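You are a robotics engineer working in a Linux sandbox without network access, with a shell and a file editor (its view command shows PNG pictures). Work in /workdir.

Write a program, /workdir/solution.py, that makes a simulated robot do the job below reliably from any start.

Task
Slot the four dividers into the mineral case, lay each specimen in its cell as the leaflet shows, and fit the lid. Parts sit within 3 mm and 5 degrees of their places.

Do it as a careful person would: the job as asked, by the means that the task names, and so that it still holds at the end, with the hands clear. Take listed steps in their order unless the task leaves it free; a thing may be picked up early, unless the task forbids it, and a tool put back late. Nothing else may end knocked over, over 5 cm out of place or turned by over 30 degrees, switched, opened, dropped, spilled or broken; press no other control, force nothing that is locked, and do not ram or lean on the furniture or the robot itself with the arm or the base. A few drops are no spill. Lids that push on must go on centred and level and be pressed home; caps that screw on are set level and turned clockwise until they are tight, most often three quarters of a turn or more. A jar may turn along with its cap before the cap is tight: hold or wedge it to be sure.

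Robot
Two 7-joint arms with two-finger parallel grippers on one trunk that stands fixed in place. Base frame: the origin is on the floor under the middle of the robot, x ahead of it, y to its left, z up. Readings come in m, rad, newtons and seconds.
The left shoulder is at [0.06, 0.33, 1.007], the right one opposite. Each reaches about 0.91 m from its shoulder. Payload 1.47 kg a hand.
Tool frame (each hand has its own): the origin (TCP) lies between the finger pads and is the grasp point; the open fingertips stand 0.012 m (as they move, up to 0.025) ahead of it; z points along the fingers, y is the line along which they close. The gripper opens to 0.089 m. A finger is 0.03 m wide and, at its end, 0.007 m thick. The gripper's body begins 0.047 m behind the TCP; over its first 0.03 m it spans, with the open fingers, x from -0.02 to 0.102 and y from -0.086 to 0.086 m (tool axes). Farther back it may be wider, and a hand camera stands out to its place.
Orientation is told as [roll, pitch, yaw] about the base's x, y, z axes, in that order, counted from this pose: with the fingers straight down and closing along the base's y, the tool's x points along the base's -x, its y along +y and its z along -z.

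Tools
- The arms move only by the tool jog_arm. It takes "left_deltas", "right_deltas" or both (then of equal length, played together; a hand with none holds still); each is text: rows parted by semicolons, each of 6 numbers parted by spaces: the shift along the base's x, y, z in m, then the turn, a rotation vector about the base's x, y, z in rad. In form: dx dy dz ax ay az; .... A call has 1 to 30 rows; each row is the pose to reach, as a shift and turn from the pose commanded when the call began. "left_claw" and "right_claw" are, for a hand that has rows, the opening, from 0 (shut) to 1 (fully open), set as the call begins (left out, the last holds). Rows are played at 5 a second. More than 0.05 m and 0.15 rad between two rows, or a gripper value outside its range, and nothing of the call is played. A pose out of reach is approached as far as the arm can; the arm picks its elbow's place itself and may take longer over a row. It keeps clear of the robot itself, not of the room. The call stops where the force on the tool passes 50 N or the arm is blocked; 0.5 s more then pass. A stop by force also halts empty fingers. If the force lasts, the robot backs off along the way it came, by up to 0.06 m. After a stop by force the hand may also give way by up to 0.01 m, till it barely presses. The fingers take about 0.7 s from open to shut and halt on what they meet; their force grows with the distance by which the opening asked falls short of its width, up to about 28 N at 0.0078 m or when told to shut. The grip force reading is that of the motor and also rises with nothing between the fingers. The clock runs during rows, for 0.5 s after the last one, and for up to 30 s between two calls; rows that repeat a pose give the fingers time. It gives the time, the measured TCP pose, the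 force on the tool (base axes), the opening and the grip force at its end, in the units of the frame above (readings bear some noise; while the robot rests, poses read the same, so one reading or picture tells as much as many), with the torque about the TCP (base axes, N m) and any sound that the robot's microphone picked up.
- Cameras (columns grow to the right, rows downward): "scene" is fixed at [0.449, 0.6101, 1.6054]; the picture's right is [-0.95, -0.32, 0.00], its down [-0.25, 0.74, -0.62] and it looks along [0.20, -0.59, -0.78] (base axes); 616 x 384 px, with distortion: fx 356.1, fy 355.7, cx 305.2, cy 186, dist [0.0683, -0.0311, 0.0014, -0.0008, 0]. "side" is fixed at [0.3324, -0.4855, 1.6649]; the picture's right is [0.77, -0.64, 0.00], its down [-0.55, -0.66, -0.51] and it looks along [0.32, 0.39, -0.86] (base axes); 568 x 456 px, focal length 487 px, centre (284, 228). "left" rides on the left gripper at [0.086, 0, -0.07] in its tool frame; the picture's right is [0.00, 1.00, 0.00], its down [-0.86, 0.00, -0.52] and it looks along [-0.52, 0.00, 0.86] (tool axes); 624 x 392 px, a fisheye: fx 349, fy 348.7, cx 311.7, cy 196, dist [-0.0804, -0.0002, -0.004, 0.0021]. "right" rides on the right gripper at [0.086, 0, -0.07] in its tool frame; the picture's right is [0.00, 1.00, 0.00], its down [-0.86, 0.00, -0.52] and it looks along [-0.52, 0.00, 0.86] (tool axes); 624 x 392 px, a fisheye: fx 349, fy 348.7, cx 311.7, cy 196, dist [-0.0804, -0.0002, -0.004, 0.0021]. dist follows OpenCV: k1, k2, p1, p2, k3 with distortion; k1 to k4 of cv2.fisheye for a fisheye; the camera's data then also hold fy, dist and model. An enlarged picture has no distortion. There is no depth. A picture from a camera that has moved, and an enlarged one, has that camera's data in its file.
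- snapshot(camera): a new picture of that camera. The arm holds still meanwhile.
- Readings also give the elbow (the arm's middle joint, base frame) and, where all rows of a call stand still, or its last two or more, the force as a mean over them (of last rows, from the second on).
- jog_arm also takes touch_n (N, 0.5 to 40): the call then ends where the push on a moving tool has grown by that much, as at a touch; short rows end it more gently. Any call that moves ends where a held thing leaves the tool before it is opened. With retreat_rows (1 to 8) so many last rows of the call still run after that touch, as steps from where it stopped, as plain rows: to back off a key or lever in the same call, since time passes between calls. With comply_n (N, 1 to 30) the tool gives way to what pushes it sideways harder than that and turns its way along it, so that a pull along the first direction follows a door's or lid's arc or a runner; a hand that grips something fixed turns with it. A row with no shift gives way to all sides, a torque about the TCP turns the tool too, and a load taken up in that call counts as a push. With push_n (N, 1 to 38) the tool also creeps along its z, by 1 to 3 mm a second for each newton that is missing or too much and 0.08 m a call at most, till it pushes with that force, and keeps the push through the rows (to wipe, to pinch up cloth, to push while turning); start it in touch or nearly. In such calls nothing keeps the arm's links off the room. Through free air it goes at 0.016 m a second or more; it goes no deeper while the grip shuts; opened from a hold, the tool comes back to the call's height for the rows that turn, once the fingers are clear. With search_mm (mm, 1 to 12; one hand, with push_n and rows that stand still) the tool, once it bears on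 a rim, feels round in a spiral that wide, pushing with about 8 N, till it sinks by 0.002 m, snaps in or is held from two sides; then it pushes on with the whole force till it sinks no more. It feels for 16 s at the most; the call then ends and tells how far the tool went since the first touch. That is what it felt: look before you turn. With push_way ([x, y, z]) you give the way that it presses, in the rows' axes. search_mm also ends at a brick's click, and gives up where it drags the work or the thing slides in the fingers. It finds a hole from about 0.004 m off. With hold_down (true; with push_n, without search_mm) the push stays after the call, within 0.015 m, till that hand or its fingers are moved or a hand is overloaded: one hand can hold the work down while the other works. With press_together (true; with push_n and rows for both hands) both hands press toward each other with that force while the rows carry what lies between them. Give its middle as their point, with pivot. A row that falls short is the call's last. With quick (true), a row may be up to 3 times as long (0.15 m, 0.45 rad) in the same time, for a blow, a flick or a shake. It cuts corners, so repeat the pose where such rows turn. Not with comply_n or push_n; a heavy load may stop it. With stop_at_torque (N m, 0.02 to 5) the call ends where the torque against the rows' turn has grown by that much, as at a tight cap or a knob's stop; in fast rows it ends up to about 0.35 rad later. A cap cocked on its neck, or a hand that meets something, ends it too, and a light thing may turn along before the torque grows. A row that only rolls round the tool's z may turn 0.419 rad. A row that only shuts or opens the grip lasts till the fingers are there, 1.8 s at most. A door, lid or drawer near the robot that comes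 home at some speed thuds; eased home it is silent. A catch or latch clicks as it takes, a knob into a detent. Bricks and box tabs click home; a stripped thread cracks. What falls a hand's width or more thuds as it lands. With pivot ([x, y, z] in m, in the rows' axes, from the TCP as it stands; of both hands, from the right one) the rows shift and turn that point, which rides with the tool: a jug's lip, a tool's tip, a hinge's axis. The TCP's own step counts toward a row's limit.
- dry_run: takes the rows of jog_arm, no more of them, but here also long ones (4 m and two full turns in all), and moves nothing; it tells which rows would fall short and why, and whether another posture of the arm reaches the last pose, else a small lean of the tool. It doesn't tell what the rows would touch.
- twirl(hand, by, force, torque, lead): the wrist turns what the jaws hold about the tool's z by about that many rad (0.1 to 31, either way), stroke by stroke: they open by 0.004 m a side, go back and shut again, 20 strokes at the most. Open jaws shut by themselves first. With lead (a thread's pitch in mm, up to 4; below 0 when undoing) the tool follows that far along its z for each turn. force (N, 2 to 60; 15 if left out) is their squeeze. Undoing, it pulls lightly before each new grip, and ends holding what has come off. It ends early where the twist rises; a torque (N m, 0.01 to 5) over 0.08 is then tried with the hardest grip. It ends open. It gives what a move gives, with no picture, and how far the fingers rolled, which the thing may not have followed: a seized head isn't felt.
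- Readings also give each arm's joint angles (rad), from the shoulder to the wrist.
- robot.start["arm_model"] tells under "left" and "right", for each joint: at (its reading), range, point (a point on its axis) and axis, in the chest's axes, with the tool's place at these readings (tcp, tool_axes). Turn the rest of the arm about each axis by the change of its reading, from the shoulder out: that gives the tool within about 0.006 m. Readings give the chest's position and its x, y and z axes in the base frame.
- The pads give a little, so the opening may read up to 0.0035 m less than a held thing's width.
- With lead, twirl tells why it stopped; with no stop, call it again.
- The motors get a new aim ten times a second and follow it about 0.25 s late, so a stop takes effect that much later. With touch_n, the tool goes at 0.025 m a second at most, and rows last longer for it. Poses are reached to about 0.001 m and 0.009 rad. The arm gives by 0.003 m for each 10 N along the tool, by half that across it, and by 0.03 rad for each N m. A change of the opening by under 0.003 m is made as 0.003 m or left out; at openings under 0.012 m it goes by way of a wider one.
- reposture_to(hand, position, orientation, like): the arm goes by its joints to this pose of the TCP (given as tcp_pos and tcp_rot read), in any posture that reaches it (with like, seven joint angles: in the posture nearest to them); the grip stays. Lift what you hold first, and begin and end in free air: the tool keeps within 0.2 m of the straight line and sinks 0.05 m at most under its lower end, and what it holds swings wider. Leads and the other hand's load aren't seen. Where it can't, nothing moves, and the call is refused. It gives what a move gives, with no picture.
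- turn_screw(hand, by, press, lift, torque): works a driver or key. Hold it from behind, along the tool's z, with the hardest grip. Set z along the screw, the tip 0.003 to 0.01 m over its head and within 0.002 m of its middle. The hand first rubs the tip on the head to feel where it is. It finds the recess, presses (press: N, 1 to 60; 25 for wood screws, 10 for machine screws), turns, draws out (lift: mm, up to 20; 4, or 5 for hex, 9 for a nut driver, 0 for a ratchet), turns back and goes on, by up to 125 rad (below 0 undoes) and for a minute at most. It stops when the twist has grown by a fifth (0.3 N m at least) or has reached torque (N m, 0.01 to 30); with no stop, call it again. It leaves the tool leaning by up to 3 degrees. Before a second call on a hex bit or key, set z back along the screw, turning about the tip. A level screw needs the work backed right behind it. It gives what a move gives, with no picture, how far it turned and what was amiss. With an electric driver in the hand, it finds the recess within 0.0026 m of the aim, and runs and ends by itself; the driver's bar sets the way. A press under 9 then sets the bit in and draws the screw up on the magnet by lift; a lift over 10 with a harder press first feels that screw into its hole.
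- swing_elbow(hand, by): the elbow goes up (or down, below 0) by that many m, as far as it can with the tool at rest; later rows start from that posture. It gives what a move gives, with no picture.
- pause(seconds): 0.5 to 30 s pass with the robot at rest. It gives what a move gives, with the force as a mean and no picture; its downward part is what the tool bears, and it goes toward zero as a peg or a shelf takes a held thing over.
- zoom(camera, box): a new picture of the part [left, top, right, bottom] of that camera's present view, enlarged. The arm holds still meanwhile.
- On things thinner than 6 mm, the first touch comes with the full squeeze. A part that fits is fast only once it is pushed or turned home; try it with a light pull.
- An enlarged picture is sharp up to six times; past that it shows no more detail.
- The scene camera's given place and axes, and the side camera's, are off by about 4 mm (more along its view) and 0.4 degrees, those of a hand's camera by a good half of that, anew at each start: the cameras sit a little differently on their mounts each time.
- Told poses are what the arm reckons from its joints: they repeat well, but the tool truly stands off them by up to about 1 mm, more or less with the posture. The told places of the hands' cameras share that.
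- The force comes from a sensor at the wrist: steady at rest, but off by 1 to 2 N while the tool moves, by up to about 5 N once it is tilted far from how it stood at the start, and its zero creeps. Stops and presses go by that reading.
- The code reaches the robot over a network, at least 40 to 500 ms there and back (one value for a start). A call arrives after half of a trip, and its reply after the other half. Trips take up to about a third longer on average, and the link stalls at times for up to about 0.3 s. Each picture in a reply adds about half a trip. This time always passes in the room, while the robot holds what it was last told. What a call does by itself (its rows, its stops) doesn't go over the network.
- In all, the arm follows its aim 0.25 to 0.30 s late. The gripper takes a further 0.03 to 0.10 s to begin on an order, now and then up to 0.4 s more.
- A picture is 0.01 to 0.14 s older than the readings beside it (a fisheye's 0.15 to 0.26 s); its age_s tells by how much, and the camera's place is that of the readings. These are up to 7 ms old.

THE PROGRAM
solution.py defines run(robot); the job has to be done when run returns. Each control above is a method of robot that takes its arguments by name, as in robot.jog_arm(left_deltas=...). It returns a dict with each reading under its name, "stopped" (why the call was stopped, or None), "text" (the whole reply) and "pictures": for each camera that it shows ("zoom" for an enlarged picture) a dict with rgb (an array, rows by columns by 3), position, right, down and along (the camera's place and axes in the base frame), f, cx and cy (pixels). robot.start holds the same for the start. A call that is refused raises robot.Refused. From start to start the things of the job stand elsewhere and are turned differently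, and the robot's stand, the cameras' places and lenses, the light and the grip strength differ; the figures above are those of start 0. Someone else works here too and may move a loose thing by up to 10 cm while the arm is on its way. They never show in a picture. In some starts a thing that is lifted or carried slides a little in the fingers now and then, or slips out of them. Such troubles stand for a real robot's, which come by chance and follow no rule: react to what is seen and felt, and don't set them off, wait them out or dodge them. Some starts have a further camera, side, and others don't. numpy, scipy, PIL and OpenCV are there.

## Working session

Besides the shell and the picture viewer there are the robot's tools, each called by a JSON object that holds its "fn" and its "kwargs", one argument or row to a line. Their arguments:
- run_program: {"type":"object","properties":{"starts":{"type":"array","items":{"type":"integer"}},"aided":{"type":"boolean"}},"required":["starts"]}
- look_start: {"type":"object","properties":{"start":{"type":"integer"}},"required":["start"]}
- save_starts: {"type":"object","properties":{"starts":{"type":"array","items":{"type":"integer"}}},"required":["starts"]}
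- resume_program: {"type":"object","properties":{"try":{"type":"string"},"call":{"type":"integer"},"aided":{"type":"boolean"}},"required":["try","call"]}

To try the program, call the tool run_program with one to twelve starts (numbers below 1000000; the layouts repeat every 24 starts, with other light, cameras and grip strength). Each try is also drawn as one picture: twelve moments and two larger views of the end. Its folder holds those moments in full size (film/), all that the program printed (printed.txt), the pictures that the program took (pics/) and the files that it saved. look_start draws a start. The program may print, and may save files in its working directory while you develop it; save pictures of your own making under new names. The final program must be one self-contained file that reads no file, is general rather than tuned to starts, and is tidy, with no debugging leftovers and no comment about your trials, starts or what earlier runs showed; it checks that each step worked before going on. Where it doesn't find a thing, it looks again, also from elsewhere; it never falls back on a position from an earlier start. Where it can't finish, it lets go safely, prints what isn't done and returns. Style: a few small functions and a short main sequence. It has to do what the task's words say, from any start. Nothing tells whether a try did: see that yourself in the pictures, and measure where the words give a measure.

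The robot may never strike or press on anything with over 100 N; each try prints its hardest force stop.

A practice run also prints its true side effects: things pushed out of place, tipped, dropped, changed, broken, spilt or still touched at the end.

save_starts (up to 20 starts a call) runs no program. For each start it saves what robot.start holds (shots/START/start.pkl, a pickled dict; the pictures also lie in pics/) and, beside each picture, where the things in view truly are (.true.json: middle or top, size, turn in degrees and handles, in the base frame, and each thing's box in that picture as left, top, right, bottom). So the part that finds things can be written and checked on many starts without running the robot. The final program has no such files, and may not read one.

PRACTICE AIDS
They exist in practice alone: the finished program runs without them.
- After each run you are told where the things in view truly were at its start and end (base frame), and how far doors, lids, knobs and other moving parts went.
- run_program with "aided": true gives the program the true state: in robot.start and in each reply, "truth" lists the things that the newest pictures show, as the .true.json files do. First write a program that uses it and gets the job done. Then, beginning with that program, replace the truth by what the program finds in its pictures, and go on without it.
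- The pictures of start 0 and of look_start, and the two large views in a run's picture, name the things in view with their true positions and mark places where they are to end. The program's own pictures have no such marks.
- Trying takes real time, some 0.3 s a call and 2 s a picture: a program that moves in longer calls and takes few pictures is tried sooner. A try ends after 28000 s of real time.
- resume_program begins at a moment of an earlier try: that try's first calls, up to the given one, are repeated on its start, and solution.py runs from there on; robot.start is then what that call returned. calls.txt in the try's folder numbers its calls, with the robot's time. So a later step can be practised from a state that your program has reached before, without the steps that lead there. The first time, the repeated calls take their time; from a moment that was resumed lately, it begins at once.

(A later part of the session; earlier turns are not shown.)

```bash
cd /workdir && cat src/kit.py && cat src/stones.py | cut -c1-220
```

```text
# ---------------------------------------------------------------- the parts

Grips = namedtuple("Grips", "take hold width cost")  # tool poses on a part: as it is taken and once it is held


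def pinch(heading, pitch, tips, width):
    """Tool poses, turned and pitched about the closing line, with the middle of the fingertips at these points."""
    return pose(tips, np.outer(heading, UP)) @ pose(turn=np.outer(-pitch, (0, 1, 0))) @ DOWN @ pose(-tip(width) * UP)


class Part:
    """A rigid thing: its convex solids, what shows of it, its places in the case and where it was last seen."""
    yaws = np.radians(np.arange(-90, 90, 3))
    distance, zenith, span = 0.26, 0.45, 0.34  # how it is looked at
    slack = (0.01, 0.01, 0.01, 0.05, 0.05, 0.05)
    reaches = (0.012, 0.006, 0.003, 0.0015, 0.001)
    proof = 0.55                              # the share of its outline that has to be seen
    leeway = np.zeros(6)                      # how far beside its place it may be set
    easy = 20                                 # the cost of a move up to which no better one is sought
    pose = None

    def bodies(self):
        return [] if self.pose is None else [put(self.pose, corners) for corners in self.solids]

    def screens(self):
        """The solids that hide what is behind them."""
        return self.bodies()

    def guesses(self, views):
        return [self.pose]

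    def rightings(self, tilt):
        """The angles by which it may be turned back toward upright in one move."""
        return [tilt] if tilt < 0.9 else [min(tilt, 1.4), 0.9, 0.5]

    def best(self, views, guesses, slack):
        """The pose that explains the views best, and how well; the first guess is the likeliest."""
        fits = [fit(views, T, self.marks, slack, self.reaches) for T in guesses]
        return fits[np.argmax([support + 0.05 * (index == 0) for index, (_, support) in enumerate(fits)])]

    def measure(self, views):
        T, _ = self.best(views, self.guesses(views), self.slack)
        return fit(views, T, self.marks, self.slack, self.reaches[1:])

    def refine(self, views, slack):
        """The pose within this slack of the last one that explains the views, and how well."""
        return fit(views, self.pose, self.marks, slack, self.reaches[1:])


class Board(Part):
    """The craft board, with the table, the leaflet behind it and the bench on its right."""
    name, colours, height = "board", ["board"], 0.0
    stencils = [ring((0.32, 0.78), 0.012, 1) + ring((0.344, 0.804), 0.012, -1)]
    yaws = np.radians(np.arange(-30, 31, 2))
    slack = (0.02, 0.02, 0.001, 0.001, 0.001, 0.05)
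    marks = [(box((0.32, 0.78, 0.008), (0, 0, -0.004)), -3 * WARM)]
    solids = [marks[0][0], box((2, 2, 0.01), (0, 0, -0.013)), box((0.8, 0.4, 0.18), (0.28, -0.78, 0.08)),
              np.r_[box((0.2, 1.1, 0), (0.29, 0, 0)), box((0.05, 0.5, 0), (0.37, 0, 0.28))]]
    area = box((0.39, 1.1, 0.01), (-0.01, 0, 0))

    def screens(self):
        return []


class Case(Part):
    name, colours, height = "case", PALE, 0.0
    cells = list(product((0.06, 0, -0.06), (-0.068, 0, 0.068)))
    stencils = [ring((0.176, 0.2), 0.03, 1) + ring((0.206, 0.23), 0.015, -1)]
    slack = (0.01, 0.01, 0.008, 0.02, 0.02, 0.05)
    solids = frame((0.198, 0.222, RIM), 0.011, (0, 0, RIM / 2)) + [box((0.198, 0.222, FLOOR), (0, 0, FLOOR / 2))]

    def __init__(self):
        self.marks = [(box((0.198, 0.222, RIM), (0, 0, RIM / 2)), WARM)]
        for name, cell in list(zip(SPECIMENS, self.cells))[1:]:
            step = np.log(np.add(COLOURS[name], 12) / np.add(COLOURS["lining"], 12))
            self.marks.append((box((0.0141, 0.0238, 0), (*cell, 0.009)), 1.5 * step / (step @ step)))

    def guesses(self, views):
        return [self.pose @ pose(turn=turn * UP) for turn in (0, np.pi)]


class Divider(Part):
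    colours, height = PALE, 0.012
    slack = (0.01, 0.01, 0.01, 0.3, 0.1, 0.05)
    slide = (0.01, 0.0002, 0.01, 0.002, 0.1, 0.001)  # how it may shift in the fingers
    zenith, release, elbowroom = 0.65, 0.012, 0.01
    lead, press = 0.022, 6.0                 # the depth of its guides and the force to seat it

    def __init__(self, name, length, middle, yaw):
        self.name, self.length = name, length
        self.places = pose((*middle, FLOOR + self.height), (yaw * UP, (yaw + np.pi) * UP))
        self.solids = [box((length, 0.004, 0.024))]
        self.marks = [(self.solids[0], None), (box((length, 0.004, 0), (0, 0, 0.012)), None)]
        spacing, edge = (0.034, 0.006) if length > 0.2 else (0.03, -0.006)
        self.notches = [(box((0.005, 0.004, 0.012), (side * spacing, 0, edge)), None) for side in (-1, 1)]
        thirds = [[((length / 3, width), (along, across), weight) for width, across, weight in
                   ((0.006, 0, 0.8), (0.024, 0, 0.3), (0.004, -0.02, -0.55), (0.004, 0.02, -0.55))]
                  for along in (-length / 3, 0, length / 3)]
        ends = [[((length, 0.006), (0, 0), 0.5), ((0.01, 0.006), (side * (length / 2 - 0.006), 0), 0.5),
                 ((0.01, 0.006), (side * (length / 2 + 0.008), 0), -0.5)] for side in (-1, 1)]
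        self.stencils = thirds + ends

    def guesses(self, views):
        return [self.pose] + [nudge(self.pose, rise * UP) @ pose((0, across, 0), (roll, 0, 0)) for rise, across, roll in
                              product((-0.008, 0.005, 0.028), (-0.005, 0.005), np.arange(4) * np.pi / 4)]

    def measure(self, views):
        """Its pose, with the side of the notches told by how well they show on either."""
        T, support = super().measure(views)
        both = T @ pose(turn=[(0, 0, 0), (np.pi, 0, 0)])
        return max(both, key=lambda T: fit(views, T, self.notches, np.full(6, 1e-4), [0.003])[1] + 0.15 * T[2, 2]), support

    def rightings(self, tilt):
        """One that has fallen stays so, and one that stands on its head is toppled."""
        return [tilt if tilt < 1 else tilt - np.pi / 2 if tilt < 2.15 else 0.5]

    def grips(self, start, shares):
        if abs(start[2, 2]) < 0.55:
            return self.edge_grips(pose(turn=(-np.sign(start[2, 1]) * np.pi / 2, 0, 0)), shares)
        return self.face_grips(pose(turn=(np.pi * (start[2, 2] < 0), 0, 0)), shares)

    def face_grips(self, upright, shares):
        """Pinches on its faces. A leaning hand tips the divider, which its holder allows by 0.12 rad."""
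        side, pitch, lean, along, height = between(shares, (0, 1), (-0.25, 0.6), (-0.4, 0.4), (-0.012, 0.012), (-0.009, 0.004))
        height += 0.015 * abs(np.sin(pitch))
        holds = pinch(np.pi * side.round(), pitch, np.c_[along, 0 * along, height], 0.004)
        middle = height / 2 + 0.006
        pivot = np.outer(middle - (middle + 0.012) * 0.12 / np.maximum(abs(lean), 0.12), UP)
        takes = pose(pivot, np.outer(lean, (1, 0, 0))) @ pose(-pivot) @ holds
        costs = 12 * abs(lean) + 30 * abs(along) + 100 * abs(height + 0.006 - 0.02 * abs(lean)) + abs(pitch - 0.25)
        return Grips(upright @ takes, upright @ holds, 0.004 + 0 * pitch, costs + 1e3 * (height > 0.006))

    def edge_grips(self, flat, shares):
        """Pinches across its edges as it lies flat, far enough from its middle to leave that free."""
        side, pitch, lean, along = between(shares, (0, 1), (-0.4, 0.4), (-0.09, 0.09), (-0.025, 0.025))
        height = -0.002 + 0.015 * abs(np.sin(pitch)) + 0.012 * abs(lean)
        holds = flat @ pinch(np.pi * side.round(), pitch, np.c_[along + 0.052 * np.sign(along), 0 * along, height], 0.024)
        takes = flat @ pose(turn=np.outer(lean, (1, 0, 0))) @ inv(flat) @ holds
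        return Grips(takes, holds, 0.024 + 0 * pitch, 40 * abs(lean) + 30 * abs(along) + 20 * abs(pitch))

    def holders(self):
        """The blocks on the board between which it stands at first."""
        return [put(self.pose, box((0.024, 0.022, 0.008), (side * (self.length / 2 - 0.028), 0, -0.008)))
                for side in (-1, 1)]


class Lid(Part):
    name, colours, height = "lid", ["frame"], 0.013
    places = pose((0, 0, RIM + 0.008), (0 * UP, np.pi * UP))
    stencils = [ring((0.198, 0.222), 0.02, 1) + ring((0.158, 0.182), 0.01, -0.5) + ring((0.218, 0.242), 0.01, -0.5)]
    slack = (0.01, 0.01, 0.01, 0.1, 0.1, 0.05)
    slide = (0.003, 0.003, 0.003, 0.05, 0.05, 0.05)
    release, elbowroom = 0.012, 0.0
    lead, press = 0.003, 15.0
    solids = [box((0.198, 0.222, 0.013), (0, 0, -0.0065)), box((0.02, 0.02, 0.02), (0, 0, 0.01))]
    marks = [(box((0.198, 0.222, 0.008), (0, 0, -0.004)), WARM), (box((0.1594, 0.1834, 0)), -WARM)]

    def screens(self):
        bars = frame((0.198, 0.222, 0.013), 0.02, (0, 0, -0.0065))
        return [] if self.pose is None else [put(self.pose, corners) for corners in bars + self.solids[1:]]

    def guesses(self, views):
        return [nudge(self.pose, rise * UP, turn * UP) for rise in (0, 0.035) for turn in (0, np.pi / 2)]

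    def grips(self, start, shares):
        """Pinches on its knob."""
        heading, pitch = between(shares, (-np.pi, np.pi), (-0.2, 0.6))
        ahead = 0.007 * np.tan(pitch)
        tips = np.c_[ahead * np.cos(heading), ahead * np.sin(heading), 0.002 + 0.015 * abs(np.sin(pitch))]
        holds = pinch(heading, pitch, tips, 0.02)
        return Grips(holds, holds, 0.02 + 0 * pitch, abs(pitch))


class Specimen(Part):
    height, yaws = 0.0105, [0.0]
    distance, span = 0.19, 0.1
    stencils = [[((0.026, 0.026), (0, 0), 1.5), ((0.056, 0.056), (0, 0), -1.5)]]
    slack = (0.004, 0.004, 0.004, 0.15, 0.15, 0.2)
    reaches, proof = (0.003, 0.002, 0.001, 0.0007, 0.0005), 0.66
    slide = (0.003, 0.003, 0.003, 0.15, 0.15, 0.15)
    release, elbowroom = 0.0025, 0.04
    lead, easy, leeway = -1, 4, (0.0012, 0.0012, 0, 0.05, 0.05, 0.03)
    turns = np.r_[Rotation.from_rotvec(np.outer(np.arange(0, 6.28, 0.05), UP)).as_matrix(),
                  Rotation.random(30000, random_state=1).as_matrix()]

    def __init__(self, name, cell):
        self.name, self.colours = name, [name]
        self.places = pose([(cell[0] + 0.003, cell[1], FLOOR + self.height)])
        self.solids = [np.array([corner.split(",") for corner in SPECIMENS[name].split()], float) / 1e4]
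        self.marks = [(self.solids[0], None)]

    def silhouette(self, view):
        """The planes that touch the specimen's outline, where its colour shows near its last place."""
        scale = view.scale(self.pose[:3, 3])
        grid = np.dstack(np.mgrid[-30:31, -30:31]) * 0.001
        colour, seen = view.colours(view.pixels(self.pose[:3, 3]) + grid * scale)
        score = cv2.GaussianBlur(likeness(colour)[self.name] * seen, (0, 0), 7) - 3 * norm(grid, axis=2)
        middle = view.pixels(self.pose[:3, 3]) + grid.reshape(-1, 2)[score.argmax()] * scale
        grid = np.dstack(np.meshgrid(np.arange(-90, 91), np.arange(-90, 91))) * 0.0003
        colour, seen = view.colours(middle + grid * scale)
        radius, level = norm(grid, axis=2), np.log(colour + 12)
        labels = np.uint8(np.select([radius < 0.005, ~seen, radius < 0.014, radius < 0.025], [1, 0, 3, 2]))
        grey = level.mean(2, keepdims=True)
        cv2.grabCut(np.uint8(np.clip(128 + 45 * (grey - 4.5) + 170 * (level - grey), 0, 255)), labels, None,
                    np.zeros((1, 65)), np.zeros((1, 65)), 3, cv2.GC_INIT_WITH_MASK)
        inside = cv2.morphologyEx(labels & 1, cv2.MORPH_OPEN, cv2.getStructuringElement(cv2.MORPH_ELLIPSE, (7, 7)))
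        blobs = cv2.connectedComponents(inside)[1]
        pixels = middle + grid[blobs == blobs[90, 90]] * scale
        normals = pose(turn=np.outer(np.arange(0, 6.28, 0.2), UP))[:, :2, 0]
        return view.tangents(pixels[(pixels @ normals.T).argmax(0)], normals)

    def guesses(self, views):
        """The last pose, and the turns of the specimen that best fill its silhouettes."""
        planes = np.vstack([self.silhouette(view) for view in views])
        across, offset = planes[:, :3], planes[:, 3] - planes[:, :3] @ self.pose[:3, 3]
        gaps = offset - np.vstack([(across @ turns @ self.solids[0].T).max(2) for turns in np.array_split(self.turns, 20)])
        shifts = gaps @ across @ inv(across.T @ across + 0.02 * np.eye(3))
        miss = np.minimum(abs(gaps - shifts @ across.T), 0.001).mean(1)
        best = np.r_[np.argsort(miss[:126])[:2], np.argsort(miss)[:8]]
        return [self.pose, *pose(self.pose[:3, 3] + shifts[best], Rotation.from_matrix(self.turns[best]).as_rotvec())]

    def grips(self, start, shares):
        """Grips from all sides, best where the corners that the pads meet lie opposite each other."""
        heading, pitch, roll, aside, beyond = between(shares, (-3.3, 3.3), (-0.6, 1.05), (-0.45, 0.45), (-0.009, 0.009), (0.001, 0.012))
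        turns = pose(turn=turn_of(inv(start))) @ pinch(heading, pitch, (0, 0, 0), 0) @ pose(turn=np.outer(roll, (1, 0, 0)))
        corners = self.solids[0] @ turns[:, :3, :3]
        across = corners[..., 1]
        weights = [np.exp(side * across / 0.0005)[..., None] for side in (-1, 1)]
        near, far = [(weight * corners).sum(1) / weight.sum(1) for weight in weights]
        width, turns[:, :3, 3] = np.ptp(across, axis=1), 0
        holds = turns @ pose(np.c_[(near + far)[:, 0] / 2 + aside, across.max(1) - width / 2,
                                   np.maximum(near, far)[:, 2] + beyond - tip(width)])
        lowest = put(holds, np.concatenate(fingers(width), 1))[..., 2].min(1) + self.height
        costs = (norm((far - near)[:, ::2], axis=1) / 0.008) ** 2 + 40 * abs(aside) + 200 * np.maximum(0.005 - beyond, 0)
        return Grips(holds, holds, width, costs + 800 * np.maximum(0.002 - lowest, 0) * (start[2, 2] > 0.7))

# The specimens in the leaflet's order, far row first and from right to left, each with its corners
# (x,y,z in 0.1 mm) as the leaflet shows it lying in its cell.
SPECIMENS = {
    "quartz": """
        -23,-141,-105 -12,-148,-105 84,-108,-105 96,65,-105 12,147,-105 -73,121,-105 -140,-105,-61 -18,-174,-54
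        -7,-176,-55 156,-8,-43 74,147,-56 -18,170,-67 -155,45,-44 -97,-152,34 92,-133,-34 133,-93,31 25,170,24
        -157,-16,44 -59,-78,98 -3,-175,49 135,50,43 74,68,103 -80,141,47 -83,62,93 49,-92,111""",
    "malachite": """
        -121,-57,-105 -5,-142,-105 108,-62,-105 110,43,-105 -19,149,-105 -119,60,-105 -143,-3,-43 -95,-162,-73
        60,-168,-47 137,-11,-44 99,128,-42 38,190,-68 -138,-29,24 -42,-186,19 -35,-191,16 1,180,29 -123,123,27
        -21,-120,104 65,-172,48 148,-12,49 83,136,48 39,90,104 -123,123,43 -128,103,36 -97,20,80 69,-59,113""",
    "jasper": """
        -33,-142,-105 106,76,-105 60,136,-105 -123,-91,-65 -23,-175,-52 113,-120,-61 146,24,-62 40,171,-49
        -83,145,-59 -137,68,-44 -138,67,-60 -141,53,-61 -140,0,20 18,-174,29 125,-86,20 131,90,30 50,163,17
        -100,136,31 -115,-137,48 70,-65,103 126,95,43 126,102,40 -43,-90,117 25,115,110 -82,62,115""",
    "amethyst": """
        -124,-36,-105 -37,-147,-105 72,-124,-105 115,29,-105 34,145,-105 -71,124,-105 -141,-10,-47 -90,-154,-57
        134,-36,-50 98,133,-63 -26,168,-74 -105,-148,27 111,-132,21 -44,185,26 -135,74,28 -26,-109,103 -15,-178,44
        137,-3,52 77,69,82 72,167,42 -75,76,99 72,-59,111""",
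    "sulphur": """
        -114,-68,-105 8,-141,-105 77,122,-105 5,163,-105 -124,-74,-46 -28,-173,-65 129,-110,-73 152,-5,-67
        54,169,-39 -76,153,-48 -150,56,-66 65,-175,23 -108,127,27 -153,25,29 -74,-59,103 -83,-154,48 149,-75,50
        97,41,89 138,82,43 59,165,43 -35,114,98 19,-105,107""",
    "sodalite": """
        -128,-3,-105 -24,-138,-105 117,-14,-105 24,143,-105 -88,119,-105 -150,-6,-71 -89,-143,-51 34,-192,-47
        126,65,-67 11,183,-63 -3,192,-67 -109,119,-59 130,-116,-31 154,49,30 51,160,31 -134,52,21 -70,-84,103
        -108,-141,37 6,-167,43 117,-90,40 81,-45,84 -73,158,44 41,101,108 -86,44,119""",
    "calcite": """
        -118,-4,-105 -72,-118,-105 49,-127,-105 123,-12,-105 56,126,-105 -55,126,-105 27,-182,-49 133,-67,-58
        121,119,-39 0,178,-64 -116,118,-37 -45,-179,16 -41,-179,19 117,-94,18 158,26,17 -59,165,31 -147,-88,52
        -1,-109,89 91,20,82 94,141,39 -51,106,104 -159,58,39 -85,-31,111""",
    "obsidian": """
        -47,-124,-105 101,-89,-105 116,46,-105 55,134,-105 -103,90,-105 -130,-54,-62 141,13,-47 106,160,-37
        -56,185,-46 -148,47,-56 -50,-165,24 -15,-185,-35 115,-117,19 116,-109,26 139,21,16 78,177,31 -80,-53,94
        -108,-116,36 75,93,96 -61,160,50 -144,38,43 28,-96,117 -41,99,116""",
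    "rhodonite": """
        -5,-147,-105 83,-107,-105 116,50,-105 1,161,-105 -134,-107,-54 24,-185,-73 123,-77,-48 147,23,-55 84,165,-71
        -68,180,-46 -156,56,-48 -144,-44,23 59,-149,33 -124,89,21 -42,-175,41 45,-98,87 159,-19,37 78,81,97
        110,128,37 -31,178,39 -81,59,97 -57,-74,109 -49,-83,105""",
}
```

```bash
cd /workdir && cat src/view.py && cat tmp/dev.py tmp/dev2.py && cat dev.sh build.sh
```

```text
# ---------------------------------------------------------------- pictures

def camera_pose(picture):
    axes = Rotation.from_matrix(np.c_[picture["right"], picture["down"], picture["along"]])
    return pose(picture["position"], axes.as_rotvec())


def shade(colour):
    """Colours as two hue terms and a brightness, each in units of how much it varies with the light."""
    red, green, blue = np.moveaxis(np.log(np.add(colour, 12.0)), -1, 0)
    return np.stack([(red - green) / 0.1, (blue - green) / 0.1, (red + green + blue) / 0.8], -1)


def likeness(colour):
    """For each of the known colours, how likely it is that a pixel shows it."""
    miss = ((shade(colour)[..., None, :] - shade(list(COLOURS.values()))) ** 2).sum(-1)
    chance = (1 + miss / 4) ** -4
    return dict(zip(COLOURS, np.moveaxis(chance / chance.sum(-1, keepdims=True), -1, 0)))


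class View:
    """An undistorted picture with the pose of its camera and the fingers that stand in it."""

    def __init__(self, picture, mount, hand):
        self.camera, self.hand = camera_pose(picture) @ mount, hand
        self.f, self.centre = picture["f"], np.array([picture["cx"], picture["cy"]]) - 0.5
        self.rgb = cv2.GaussianBlur(picture["rgb"].astype(np.float32), (0, 0), 0.8)
        self.free = np.ones(self.rgb.shape[:2], np.uint8)

    def pixels(self, points):
        seen = (points - self.camera[:3, 3]) @ self.camera[:3, :3]
        return seen[..., :2] / np.maximum(seen[..., 2:], 1e-3) * self.f + self.centre

    def scale(self, point):
        """Pixels per metre at a point."""
        return self.f / norm(point - self.camera[:3, 3])

    def past(self, solids, points):
        """This view without the fingers and the solids that may stand between the camera and the points."""
        view = copy(self)
        view.free = self.free.copy()
        ends = np.c_[np.r_[points, self.camera[None, :3, 3]], np.ones(len(points) + 1)]
        for corners in self.hand + solids:
            if (ends @ faces(corners).T).min(0).max() < -0.003:
                hull = cv2.convexHull(self.pixels(corners).clip(-2e4, 2e4).astype(np.int32))
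                cv2.fillConvexPoly(view.free, hull, 0)
                cv2.polylines(view.free, [hull], True, 0, int(0.003 * self.scale(corners.mean(0))) + 1)
        return view

    def colours(self, pixels):
        """The colours at a 2-d array of pixels, and which of them can be seen."""
        u, v = np.float32(pixels[..., 0]), np.float32(pixels[..., 1])
        return cv2.remap(self.rgb, u, v, cv2.INTER_LINEAR), cv2.remap(self.free, u, v, cv2.INTER_NEAREST) > 0

    def tangents(self, pixels, normals):
        """The planes through the camera that touch an outline at these pixels: normals and offsets."""
        across = np.c_[normals, -((pixels - self.centre) * normals).sum(1) / self.f] @ self.camera[:3, :3].T
        across /= norm(across, axis=1, keepdims=True)
        return np.c_[across, across @ self.camera[:3, 3]]


def outline(view, T, corners):
    """Points of a convex body on its outline in the picture, their pixels and outward normals."""
    ring = corners[cv2.convexHull(np.float32(view.pixels(put(T, corners))), returnPoints=False)[:, 0]]
    ends = view.pixels(put(T, ring))
    sides = np.roll(ends, -1, 0) - ends
    lengths = norm(sides, axis=1)
    counts = np.clip(1.5 * np.sqrt(lengths) - 2, 0, 40).astype(int)
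    side = np.repeat(np.arange(len(ring)), counts)
    share = np.concatenate([(np.arange(n) + 1) / (n + 1) for n in counts])[:, None]
    points = ring[side] * (1 - share) + np.roll(ring, -1, 0)[side] * share
    return points, view.pixels(put(T, points)), sides[side, ::-1] * [1, -1] / lengths[side, None]


def edges(view, T, corners, tint, reach):
    """Search across a body's outline for where its tint ends, or any colour if it has none.

    Gives the outline's points, the pixels found for them, the normals and how clear each edge is.
    """
    points, pixels, normals = outline(view, T, corners)
    n = int(np.clip(reach * view.scale(put(T, corners).mean(0)), 2, 60)) + 5
    if len(points):
        colour, seen = view.colours(pixels[:, None] + np.arange(-n, n + 1)[:, None] * normals[:, None])
        keep = seen[:, n - 5:n + 6].all(1)
    if not len(points) or not keep.any():
        return points[:0], pixels[:0], normals[:0], np.zeros(0)
    colour, seen, rows = colour[keep], seen[keep], np.arange(keep.sum())
    level = uniform_filter1d(np.log(colour + 12), 3, axis=1)
    change = level[:, :-8] - level[:, 8:]
    drop = np.clip(3 * norm(change, axis=2) if tint is None else change @ tint, 0, 1) * seen[:, :-8] * seen[:, 8:]
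    steep = norm(colour[:, 3:-5] - colour[:, 5:-3], axis=2)
    at = (np.sqrt(steep) * drop)[:, 1:-1].argmax(1) + 1
    for _ in range(2):
        at = np.clip(at + np.argmax([steep[rows, at + i] for i in (-1, 0, 1)], 0) - 1, 1, 2 * n - 9)
    before, peak, after = (steep[rows, at + i] for i in (-1, 0, 1))
    fine = np.clip((after - before) / np.maximum(2 * (2 * peak - before - after), 1e-6), -1, 1)
    found = pixels[keep] + (at + fine + 4 - n)[:, None] * normals[keep]
    return points[keep], found, normals[keep], drop[rows, at]


def fit(views, T, marks, slack, reaches):
    """Move the pose T until the outlines of its marks, (corners, tint), lie on edges in the views.

    slack is how far T may be off, as shifts along and turns about its own axes; the cameras of all but
    the last view may be a little off too. Gives the pose and the share of outline that is borne out.
    """
    start, slack = T, np.r_[slack, np.full(3 * len(views) - 3, 0.0005), 0, 0, 0]
    step, shifts = 0 * slack, np.zeros((len(views), 3))
    for reach in reaches:
        rows = []
        for (index, view), (corners, tint) in product(enumerate(views), marks):
            points, found, normals, clear = edges(view, nudge(T, shifts[index]), corners, tint, reach)
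            rows.append(np.c_[points, view.tangents(found, normals), clear, np.full(len(clear), index)])
        rows = np.vstack(rows)
        points, across, (offset, clear, index) = rows[:, :3], rows[:, 3:6], rows[:, 6:].T
        if len(points) < 12:
            return start, 0.0
        own = (np.eye(len(views))[index.astype(int), :, None] * across[:, None]).reshape(len(points), -1)
        for _ in range(4):
            miss = (put(T, points) * across).sum(1) + own @ shifts.ravel() - offset
            slope = np.c_[across @ start[:3, :3], np.cross(points, across @ T[:3, :3]), own] * slack
            weight = (clear > 0.3) * clear / (1 + (miss / (reach / 4)) ** 2) ** 2 / (reach / 2) ** 2
            step -= np.linalg.solve(slope.T * weight @ slope + np.eye(len(step)), slope.T @ (weight * miss) + step)
            shift, turn, *shifts = (step * slack).reshape(-1, 3)
            T, shifts = start @ pose(shift, turn), np.array(shifts)
    return T, np.mean((abs(miss) < reach / 2) & (clear > 0.3))


def ring(size, width, weight):
    """A stencil of four strips along the inside of a rectangle's sides."""
    return [(np.ptp(bar, axis=0)[:2], bar.mean(0)[:2], weight / 4) for bar in frame((*size, 0), width, 0)]


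def match(chart, stencil, yaw, step):
    """Slide a turned stencil of weighted rectangles, (size, middle, weight), over a chart."""
    half = int(max(norm(np.abs(middle) + np.divide(size, 2)) for size, middle, _ in stencil) / step) + 1
    cells, kernel = np.dstack(np.mgrid[-half:half + 1, -half:half + 1]) * step @ pose(turn=yaw * UP)[:2, :2], 0
    for size, middle, weight in stencil:
        mask = np.clip((np.divide(size, 2) - abs(cells - middle)) / step + 0.5, 0, 1).prod(-1)
        kernel = kernel + weight * mask / mask.sum()
    return cv2.filter2D(np.float32(chart), -1, kernel, borderType=cv2.BORDER_REPLICATE)


class Chart:
    """Several views laid together as one map of the table's colours, seen from straight above."""
    step = 0.002
    cells = np.stack(np.meshgrid(np.arange(0.44, 0.94, step), np.arange(-0.72, 0.66, step), [BOARD + 0.018],
                                 indexing="ij"), -1)[:, :, 0]

    def __init__(self, views):
        self.maps, total = dict.fromkeys(COLOURS, 0), 0
        for view in views:
            colour, seen = view.past([], self.cells[::40, ::40].reshape(-1, 3)).colours(view.pixels(self.cells))
            shown = colour[seen & (self.cells[..., 0] < 0.84)]
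            board = np.median(shown[np.argsort(shown[:, 0] - shown[:, 2])[:len(shown) // 8]], axis=0)
            colour = colour * np.clip(COLOURS["board"] / board, 0.7, 1.4)
            weight = seen / norm(self.cells - view.camera[:3, 3], axis=2) ** 16
            self.maps = {name: self.maps[name] + weight * like for name, like in likeness(colour).items()}
            total = total + weight
        nearest = tuple(distance_transform_edt(total == 0, return_indices=True)[1])
        self.maps = {name: like[nearest] / total[nearest] for name, like in self.maps.items()}

    def under(self, solids):
        """Which cells lie under or close beside these solids."""
        mask = np.zeros(self.cells.shape[:2], np.uint8)
        for corners in solids:
            cv2.fillConvexPoly(mask, cv2.convexHull(np.int32((corners - self.cells[0, 0])[:, 1::-1] / self.step)), 1)
        return cv2.dilate(mask, np.ones((7, 7)))

    def find(self, part, chance):
        """The pose at which all of a part's stencils match best, weighed by each cell's chance, or None."""
        chart = sum(self.maps[name] for name in part.colours)
        scores = chance * np.array([np.min([match(chart, stencil, yaw, self.step) for stencil in part.stencils], 0)
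                                    for yaw in part.yaws])
        turn, row, column = np.unravel_index(scores.argmax(), scores.shape)
        self.score = scores.max()
        if scores.max() > 0.05:
            return pose([*self.cells[row, column, :2], BOARD + part.height], part.yaws[turn] * UP)
        return None
# ---- development scaffolding
import pickle, time as _time
np.set_printoptions(suppress=True, linewidth=200)
_logf = open('log.txt', 'w'); _print = print
def log(*a): _print(*a, file=_logf, flush=True)
def print(*a): _print(*a); log('>>', *a)
TAG = ['v']; _count = [0]; LAST = {'calls': 0, 'truth': {}}
def _truth(reply):
    LAST['calls'] += 1
    if 'truth' in reply: LAST['truth'] = reply['truth']
_read = Arm.read
def _r(self, reply):
    LAST['reply'] = reply; self.reply = reply
    if reply is not self.robot.start: _truth(reply)
    return _read(self, reply)
Arm.read = _r
def _z(self, frame):
    self.zreply = self.robot.zoom(camera=self.side, box=frame)
    _truth(self.zreply)
    return self.zreply['pictures']['zoom']
Arm.zoom = _z
_look = Arm.look
def _l(self, point=None, span=None):
    v = _look(self, point, span); log('   c%d look' % LAST['calls'], _count[0] + 1, TAG[0])
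    p = dict(self.zreply['pictures']['zoom']); rgb = p.pop('rgb')
    p.update(png=cv2.imencode('.png', rgb[:, :, ::-1])[1], tool=self.pose, width=self.width, mount=self.mount, side=self.side, tag=TAG[0], point=np.array(point), truth=self.zreply.get('truth'))
    _count[0] += 1; v.name = '%03d_%s' % (_count[0], TAG[0])
    pickle.dump(p, open(v.name + '.pkl', 'wb'))
    return v
Arm.look = _l
_jog = Arm.jog
def _j(self, poses, width=None, **how):
    out = _jog(self, poses, width, **how); r = self.reply; T = poses[-1]
    extra = [l[:160] for l in r["text"].split("\n") if not l.startswith(("left_", "right_", "chest", "time_s", "truth")) and "allow a turn" not in l]
    log('   c%d t%.0f' % (LAST['calls'], r['time_s']), self.side[0], len(poses), T[:3, 3].round(4), attitude(T).round(2), 'err', ((self.pose - T)[:3, 3] * 1e3).round(1), (turn_of(self.pose @ inv(T)) * 1e3).round(0), 'F', r[self.side + '_ft_force'], 'w', self.width, r[self.side + '_grasp_force'], 'q', np.round(r[self.side + '_joint angles'], 1), {k: v for k, v in how.items()} or '', '' if out else 'SHORT', extra or '')
    return out
Arm.jog = _j

# ---- development scaffolding 2
def _fmt(T): return '%s yaw %.1f tilt %.1f' % ((T[:3, 3] * 1e3).round(1), np.degrees(yaw_of(T)), np.degrees(np.arccos(min(1, T[2, 2]))))
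def _true(part):
    t = LAST['truth']; t = t.get('things', []) if isinstance(t, dict) else t
    key = 'mineral' if part.name == 'case' else part.name.split(' ', 1)[-1]
    c = [x for x in t if key in x['name']]
    if not c or part.pose is None: return ''
    x = min(c, key=lambda x: norm(np.array(x['centre']) - part.pose[:3, 3]))
    return 'TRUE %s yaw %s tilt %s' % (x['centre'], x['yaw'] + 90, x.get('tilt'))
def _wrap(cls, name, after, tag=None):
    f = getattr(cls, name)
    def g(self, *a, **k):
        old = TAG[0]
        if tag: TAG[0] = tag + ('_' + a[0].name.replace(' ', '')[:8] if a and hasattr(a[0], 'name') else '')
        t0 = _time.process_time(); out = f(self, *a, **k); TAG[0] = old
        s = after(self, out, *a, **k)
        if s: log(s, '(%.0fs)' % (_time.process_time() - t0))
        return out
    setattr(cls, name, g)
def _off(job, part):
    D = min((inv(job.case.pose @ p) @ part.pose for p in part.places), key=lambda D: norm(turn_of(D)))
    return 'off %s mm %s deg' % ((D[:3, 3] * 1e3).round(1), np.degrees(turn_of(D)).round(1))
def _dump(job):
    state = {t.name: t.pose for t in job.things + [job.board]}
    state.update(mounts=[a.mount for a in job.arms], holders=job.holders, seated=[t.name for t in job.seated], looks=_count[0], truth=LAST['truth'])
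    pickle.dump(state, open('state_%04d.pk' % _count[0], 'wb'))
_wrap(Part, 'best', lambda s, o, v, g, k: '  best %s %s support %.2f d %s %s' % (s.name, _fmt(o[0]), o[1], ((o[0] - s.pose)[:3, 3] * 1e3).round(1), np.degrees(turn_of(o[0] @ inv(s.pose))).round(1)))
_wrap(Part, 'refine', lambda s, o, v, k: '  refine %s %s support %.2f d %s %s' % (s.name, _fmt(o[0]), o[1], ((o[0] - s.pose)[:3, 3] * 1e3).round(1), np.degrees(turn_of(o[0] @ inv(s.pose))).round(1)))
_wrap(Job, 'survey', lambda s, o: 'SURVEY ' + '; '.join('%s %s' % (t.name, None if t.pose is None else t.pose[:2, 3].round(3)) for t in s.things), 'survey')
_wrap(Job, 'sweep', lambda s, o: 'SWEEP', 'sweep')
_wrap(Job, 'calibrate', lambda s, o, a: 'CALIB %s %s %s %s case %s' % (a.side, o, (a.mount[:3, 3] * 1e3).round(1), (turn_of(a.mount) * 1e3).round(1), _fmt(s.case.pose)), 'calib')
_wrap(Job, 'measure', lambda s, o, p: (_dump(s), 'MEASURE %s %s %s %s %s' % (p.name, o, _fmt(p.pose), _true(p), _off(s, p) if hasattr(p, 'places') and s.inside(p.pose) else ''))[1], 'meas')
_wrap(Job, 'route', lambda s, o, p: 'ROUTE %s %s %s cost %.1f w %.1f+%.1f take %s hold %s' % (p.name, o.arm.side, 'seat' if s.inside(o.goal) else 'REST %s' % o.goal[:3, 3].round(3), o.cost, o.width * 1e3, (o.opening - o.width) * 1e3, attitude(p.pose @ o.take).round(2), attitude(o.goal @ o.hold).round(2)))
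_wrap(Job, 'take', lambda s, o, p, m: 'TAKE %s %s width %.1f (%.1f)' % (p.name, o, m.arm.width * 1e3, m.width * 1e3), 'take')
_wrap(Job, 'sight', lambda s, o, a: (_dump(s), 'SIGHT %s %s %s %s' % (a.load.name, o, _fmt(a.load.pose), _true(a.load)))[1], 'sight')
_wrap(Job, 'aim', lambda s, o, a, g: '  aim None' if o is None else '  aim off %s gap %.1f' % (((inv(g) @ o @ a.grip)[:3, 3] * 1e3).round(1), clearance(hand(o[None], a.width + a.load.release), s.solids(a.load))[0] * 1e3))
_wrap(Arm, 'feel', lambda s, o, g, f, *k: '  feel %.0fN left %.1f' % (f, o * 1e3))
_wrap(Job, 'put_down', lambda s, o, *a: 'PUTDOWN')
_wrap(Job, 'carry', lambda s, o, p, m: 'CARRY %s %s' % (p.name, _off(s, p)))
_wrap(Job, 'install', lambda s, o, p: (_dump(s), 'INSTALL %s %s call %d t %.0f' % (p.name, o, LAST['calls'], LAST['reply']['time_s']))[1])

_install = Job.install
_BUDGET = [260]
def _limited(self, part):
    self.limit = LAST['calls'] + _BUDGET[0]
    return _install(self, part)
Job.install = _limited
_locate = Job.locate
Job.locate = lambda self, part: LAST['calls'] < getattr(self, 'limit', 1e9) and _locate(self, part)
#!/bin/bash
cd /workdir; ./build.sh src/{head,consts,stones,geom,view,kit,arm}.py tmp/dev.py src/job.py tmp/dev2.py "$@"
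#!/bin/bash
cd /workdir; cat "$@" > solution.py; python3 -c "import ast;ast.parse(open('solution.py').read())"
```

{"fn": "run_program", "kwargs": {
  "starts": [2,0],
  "aided": true
}}

```text
start 2: the program ran to its end; ended at 395 s after 115 calls; force stops 0; side effects: none; picture: runs/015_start2/film.png
truly, at the start (base frame, m): mineral case middle [0.674, 0.055, 0.767], turned -90.0 degrees; long divider middle [0.55, 0.32, 0.76], turned -90.0 degrees; short divider middle [0.77, -0.21, 0.76], turned -90.0 degrees; long divider middle [0.59, 0.32, 0.76], turned -90.0 degrees; short divider middle [0.81, -0.21, 0.76], turned -90.0 degrees; jasper specimen middle [0.685, -0.347, 0.754], turned -176.0 degrees; malachite specimen middle [0.564, -0.135, 0.759], turned -63.0 degrees; quartz specimen middle [0.67, -0.203, 0.759], turned 100.0 degrees; sodalite specimen middle [0.779, -0.335, 0.759], turned 164.0 degrees; sulphur specimen middle [0.558, -0.343, 0.756], turned -38.0 degrees; amethyst specimen middle [0.619, -0.205, 0.759], turned -77.0 degrees; rhodonite specimen middle [0.72, -0.285, 0.759], turned 40.0 degrees; obsidian specimen middle [0.701, -0.136, 0.759], turned -66.0 degrees; calcite specimen middle [0.622, -0.351, 0.751], turned 119.0 degrees; glazed case lid middle [0.769, 0.395, 0.763], turned 96.0 degrees
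truly, at the end (base frame, m): mineral case middle [0.675, 0.055, 0.767], turned -90.0 degrees; long divider middle [0.706, 0.056, 0.768], turned -90.0 degrees; short divider middle [0.77, -0.21, 0.76], turned -90.0 degrees; long divider middle [0.646, 0.055, 0.768], turned 90.0 degrees; short divider middle [0.81, -0.21, 0.76], turned -90.0 degrees; jasper specimen middle [0.685, -0.347, 0.754], turned -176.0 degrees; malachite specimen middle [0.564, -0.135, 0.759], turned -63.0 degrees; quartz specimen middle [0.67, -0.203, 0.759], turned 100.0 degrees; sodalite specimen middle [0.779, -0.335, 0.759], turned 164.0 degrees; sulphur specimen middle [0.558, -0.343, 0.755], turned -38.0 degrees; amethyst specimen middle [0.619, -0.205, 0.759], turned -77.0 degrees; rhodonite specimen middle [0.72, -0.285, 0.759], turned 40.0 degrees; obsidian specimen middle [0.701, -0.136, 0.759], turned -66.0 degrees; calcite specimen middle [0.622, -0.351, 0.751], turned 119.0 degrees; glazed case lid middle [0.769, 0.395, 0.763], turned 96.0 degrees
Not done: near long divider

start 0: the program ran to its end; ended at 1790 s after 606 calls; force stops 0; side effects: none; picture: runs/015_start0/film.png
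truly, at the start (base frame, m): mineral case middle [0.674, 0.005, 0.767], turned -90.0 degrees; long divider middle [0.55, 0.27, 0.76], turned -90.0 degrees; short divider middle [0.77, -0.26, 0.76], turned -90.0 degrees; long divider middle [0.59, 0.27, 0.76], turned -90.0 degrees; short divider middle [0.81, -0.26, 0.76], turned -90.0 degrees; jasper specimen middle [0.562, -0.232, 0.759], turned 66.0 degrees; malachite specimen middle [0.667, -0.403, 0.751], turned -151.0 degrees; quartz specimen middle [0.708, -0.272, 0.759], turned 8.0 degrees; sodalite specimen middle [0.785, -0.384, 0.759], turned -11.0 degrees; sulphur specimen middle [0.632, -0.185, 0.759], turned -113.0 degrees; amethyst specimen middle [0.712, -0.344, 0.759], turned 40.0 degrees; rhodonite specimen middle [0.593, -0.393, 0.756], turned 76.0 degrees; obsidian specimen middle [0.699, -0.211, 0.759], turned -88.0 degrees; calcite specimen middle [0.632, -0.26, 0.759], turned -107.0 degrees; glazed case lid middle [0.748, 0.315, 0.764], turned 174.0 degrees; blue craft board middle [0.685, 0.005, 0.748], turned -90.0 degrees
truly, at the end (base frame, m): mineral case middle [0.674, 0.0, 0.767], turned -90.0 degrees; long divider middle [0.705, 0.0, 0.768], turned -90.0 degrees; short divider middle [0.675, -0.034, 0.768], turned -180.0 degrees; long divider middle [0.645, 0.0, 0.768], turned -90.0 degrees; short divider middle [0.674, 0.034, 0.768], turned -180.0 degrees; jasper specimen middle [0.738, 0.068, 0.767], turned -88.0 degrees; malachite specimen middle [0.738, 0.0, 0.767], turned -90.0 degrees; quartz specimen middle [0.738, -0.068, 0.767], turned -89.0 degrees; sodalite specimen middle [0.678, 0.068, 0.767], turned -89.0 degrees; sulphur specimen middle [0.678, 0.0, 0.767],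 turned -90.0 degrees; amethyst specimen middle [0.678, -0.068, 0.767], turned -89.0 degrees; rhodonite specimen middle [0.591, -0.393, 0.756], turned 77.0 degrees; obsidian specimen middle [0.617, -0.001, 0.767], turned -90.0 degrees; calcite specimen middle [0.619, -0.069, 0.767], turned -88.0 degrees; glazed case lid middle [0.748, 0.315, 0.764], turned 173.0 degrees
Not done: obsidian
```

```bash
cd /workdir && tail -60 runs/015_start2/log.txt | cut -c1-230
```

```text
   c71 look 28 meas_farlongd
  refine case [675.4  55.1 748.3] yaw 0.1 tilt 0.0 support 0.66 d [-0.2 -0.3  0.3] [-0.  0. -0.] (0s)
MEASURE far long divider True [705.4  55.1 769. ] yaw -89.9 tilt 0.7 TRUE [0.706, 0.056, 0.768] yaw 0.0 tilt 0 off [ 0.  -0.   0.5] mm [ 0.7 -0.2  0. ] deg (1s)
INSTALL far long divider True call 71 t 228 (8s)
   c72 t237 l 30 [0.508  0.2957 0.8962] [2.27 0.32 0.46] err [ 0.4 -0.1  0.2] [-2.  1.  2.] F [-0.1, 0.0, -0.1] w 0.0889 0.0 q [ 1.8  1.1 -1.7  2.4  0.9  0.8  1.9]   
   c73 look 29 meas_nearlong
   c74 t244 l 29 [0.42 0.65 1.06] [0.7 0.  0. ] err [ 0.2 -0.7 -0.6] [ 3. -0.  4.] F [-0.3, -0.1, -0.1] w 0.0889 0.2 q [ 1.5 -0.  -2.2  1.8 -0.   1.4 -0. ]   
   c76 t252 l 17 [0.6243 0.3787 0.908 ] [ 1.13 -0.1  -0.05] err [0.3 0.5 0.2] [-5. -4. -5.] F [-0.3, 0.2, 0.1] w 0.0889 0.0 q [ 2.4 -0.6 -2.3  1.6 -0.4  1.3  1.3]   
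   c77 look 30 meas_nearlong
   c78 t256 l 16 [0.42 0.65 1.06] [0.7 0.  0. ] err [-0.5  0.1  0.1] [-2. -4. -0.] F [0.0, 0.4, 0.0] w 0.0889 0.2 q [ 1.4 -0.  -2.1  1.8 -0.   1.4 -0. ]   
   c80 t266 l 27 [0.6235 0.2697 0.9065] [-1.1  -0.09  0.08] err [ 0.4 -0.3 -0.2] [3. 7. 5.] F [-0.4, 0.2, -0.1] w 0.0889 0.0 q [ 2.5 -0.8 -2.   1.5 -0.7  1.4 -0.5]   
   c81 look 31 meas_nearlong
  best near long divider [590.2 319.6 762.6] yaw -89.8 tilt 0.4 support 0.69 d [ 2.2 -6.4  2.6] [-0.1  0.4  0.2] (0s)
MEASURE near long divider True [590.2 319.6 762.6] yaw -89.8 tilt 0.4 TRUE [0.59, 0.32, 0.76] yaw 0.0 tilt 0  (1s)
ROUTE near long divider left seat cost 0.4 w 4.0+23.2 take [-1.57 -0.01 -0.14] hold [ 1.57 -0.    0.14] (6s)
   c82 t278 l 26 [0.42 0.65 1.06] [0.7 0.  0. ] err [0.4 0.4 0.7] [ 0.  3. -5.] F [-0.4, 0.1, 0.0] w 0.0889 0.1 q [ 1.3 -0.  -2.   1.8 -0.   1.4 -0. ]   
   c85 t291 l 35 [0.5906 0.3301 0.8304] [-1.57 -0.01 -0.14] err [-0.4 -0.1 -0. ] [-2.  2.  1.] F [-0.4, 0.3, -0.1] w 0.0275 0.1 q [ 2.1 -0.8 -2.   1.9 -0.7  1.  -1.2]   
   c86 look 32 take_nearlong
  refine near long divider [589.  319.5 762.8] yaw -89.8 tilt 0.6 support 0.96 d [-1.2 -0.   0.1] [0.  0.2 0. ] (0s)
   c87 t292 l 2 [0.5896 0.3286 0.8207] [-1.57 -0.01 -0.14] err [-0.6 -1.   0.5] [-2. -2.  1.] F [-0.2, 0.5, -0.2] w 0.0275 0.0 q [ 2.1 -0.8 -2.   1.9 -0.7  0.9 -1.2]   
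   c88 t296 l 15 [0.5892 0.3229 0.7811] [-1.57 -0.01 -0.14] err [-0.3 -0.9  0.3] [-2. -2.  1.] F [-0.4, 0.2, -0.1] w 0.0275 0.0 q [ 2.2 -0.8 -2.1  1.9 -0.8  0.9 -1.1] {'touch_n': 3.0}  
  feel 3N left 1.0 (0s)
   c89 t298 l 2 [0.5891 0.3227 0.7812] [-1.57 -0.01 -0.15] err [-0.   0.4  0.5] [-5.  5. -1.] F [0.0, -0.3, 0.3] w 0.004 26.1 q [ 2.2 -0.8 -2.1  1.9 -0.7  0.9 -1.1]   
TAKE near long divider True width 4.0 (4.0) (0s)
  aim off [ 0.  0. -0.] gap 4.0 (0s)
   c92 t316 l 77 [0.6454 0.0515 0.834 ] [ 1.57 -0.    0.15] err [-0.3  0.2  0. ] [ 1.  0. -0.] F [-0.4, 0.4, 0.0] w 0.004 26.0 q [ 3.1 -1.1 -2.1  1.2 -1.   1.5  2.5]   
   c93 look 33 sight
   c94 look 34 sight
  refine case [673.8  54.9 746.9] yaw 0.1 tilt 0.0 support 0.90 d [-1.6 -0.2 -1.1] [ 0.  0. -0.] (0s)
   c95 t323 r 25 [ 0.493  -0.0751  1.0148] [-2.02  0.4   0.09] err [ 0.   0.2 -0.2] [ 1.  4. -1.] F [0.5, 0.3, 1.5] w 0.0889 0.0 q [-0.9 -0.8  1.2  2.2  0.9  1.   2. ]   
   c96 look 35 sight
  refine case [674.8  55.9 746.4] yaw 0.2 tilt 0.0 support 0.96 d [ 1.1  1.  -1.6] [-0.  -0.   0.2] (0s)
  best near long divider [644.8  54.  812.8] yaw 90.0 tilt 0.5 support 0.89 d [-0.3 -1.3 -2.3] [-0.6  0.1 -0.1] (0s)
SIGHT near long divider True [644.8  54.  812.8] yaw 90.0 tilt 0.5 TRUE [0.646, 0.054, 0.812] yaw 180.0 tilt 0 (0s)
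  aim off [-0. -0. -0.] gap 6.8 (0s)
   c97 t325 l 2 [0.6438 0.0523 0.8248] [ 1.57 -0.    0.16] err [-0.2  0.3 -0.1] [ 2. -0. -2.] F [-0.1, 0.3, -0.3] w 0.004 26.0 q [ 3.1 -1.1 -2.1  1.2 -1.   1.5  2.5]   
   c98 t332 l 32 [0.6438 0.0523 0.7873] [ 1.57 -0.    0.16] err [0.4 0.1 3. ] [-1. -0. -2.] F [-0.8, 0.4, 0.5] w 0.004 26.1 q [ 3.1 -1.2 -2.1  1.2 -1.1  1.4  2.5] {'touch_n': 2.0} SHORT ["stopped in row 30 (left hand): the force o
  feel 2N left 3.0 (0s)
   c99 t334 l 9 [0.6438 0.0523 0.7823] [ 1.57 -0.    0.16] err [ 0.5 -0.1  7.7] [-1. -0. -2.] F [-0.9, 0.4, 0.8] w 0.004 26.2 q [ 3.1 -1.2 -2.1  1.2 -1.1  1.4  2.5] {'touch_n': 6.0} SHORT ["stopped in row 6 (left hand): the force 
  feel 6N left 7.7 (0s)
   c100 t335 l 2 [0.644  0.0523 0.7892] [ 1.57 -0.    0.16] err [-0.6 -0.3  0.5] [-0. -0. -1.] F [-0.2, 0.0, 0.1] w 0.0161 0.1 q [ 3.1 -1.2 -2.1  1.2 -1.1  1.4  2.5]   
   c101 t338 l 10 [0.6438 0.0444 0.8387] [ 1.57 -0.    0.16] err [-0.2 -0.2  0.6] [-0. -0. -1.] F [-0.6, 0.4, -0.2] w 0.0161 0.1 q [ 3.1 -1.2 -1.9  1.1 -1.1  1.6  2.5]   
CARRY near long divider off [-0.1 -0.5 -0.3] mm [-0.   0.  -0.1] deg (1s)
   c102 t344 r 24 [ 0.42 -0.65  1.06] [-0.7  0.   0. ] err [ 0.2  0.  -0.1] [-3. -3.  1.] F [0.2, -0.5, 0.4] w 0.0889 0.0 q [-1.   0.   0.3  1.8 -0.   1.4 -0. ]   
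   c103 t346 l 28 [0.42 0.65 1.06] [0.7 0.  0. ] err [ 222.9 -605.2 -158.1] [145. -69. 874.] F [-0.4, -0.1, -0.3] w 0.0161 0.0 q [ 3.1 -1.3 -1.6  1.  -1.4  1.8  2.5]  SHORT ['left hand out of reach, approached as far as the arm ca
   c105 t357 l 25 [0.6121 0.1108 0.9155] [ 2.11  0.04 -0.09] err [ 0.1 -0.3  0.9] [-0. -3. -3.] F [-0.5, 0.2, -0.2] w 0.0889 0.1 q [ 0.1  0.4  0.3  1.7 -0.1  1.   2.5]   
   c106 look 36 meas_nearlong
   c108 t366 l 35 [0.7001 0.0729 0.918 ] [-0.29 -0.06 -0.21] err [-0.1 -0.1 -0. ] [ 2. -0.  1.] F [-0.4, -0.1, -0.2] w 0.0889 0.0 q [-0.   1.   0.7  0.9 -0.3  1.4  0.2]   
   c109 look 37 meas_nearlong
   c110 t373 l 30 [ 0.6106 -0.0008  0.9154] [-2.07  0.07  0.08] err [-0.1  0.2  0.2] [-3.  3. -0.] F [-0.6, 0.2, -0.3] w 0.0889 0.0 q [ 0.   0.8  0.9  1.3 -0.7  1.4 -1.2]   
   c111 look 38 meas_nearlong
  best near long divider [637.9  54.8 757.8] yaw 90.1 tilt 67.9 support 0.72 d [ -6.4   0.  -10.4] [-0.1 67.9  0.1] (0s)
   c112 look 39 meas_nearlong
   c113 look 40 meas_nearlong
  refine case [674.3  54.6 747.3] yaw 0.1 tilt 0.0 support 0.59 d [ 0.5 -0.2 -0.7] [-0.  0.  0.] (0s)
MEASURE near long divider True [637.9  54.8 757.8] yaw 90.1 tilt 67.8 TRUE [0.646, 0.055, 0.768] yaw 180.0 tilt 0 off [  0.2   6.3 -10.7] mm [67.8  0.1  0. ] deg (1s)
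ROUTE near long divider left REST [0.633 0.    0.87 ] cost 130.0 w 24.0+3.0 take [1.57 0.3  0.  ] hold [ 0.    0.   -0.79] (11s)
INSTALL near long divider False call 113 t 373 (20s)
>> Not done: near long divider
   c115 t395 l 38 [0.42 0.65 1.06] [0.7 0.  0. ] err [-0.4 -0.1  0.3] [ 3. -0. -0.] F [-0.4, 0.2, 0.0] w 0.0889 0.0 q [-1.2  0.   0.5  1.8 -0.   1.4 -0. ]   
```

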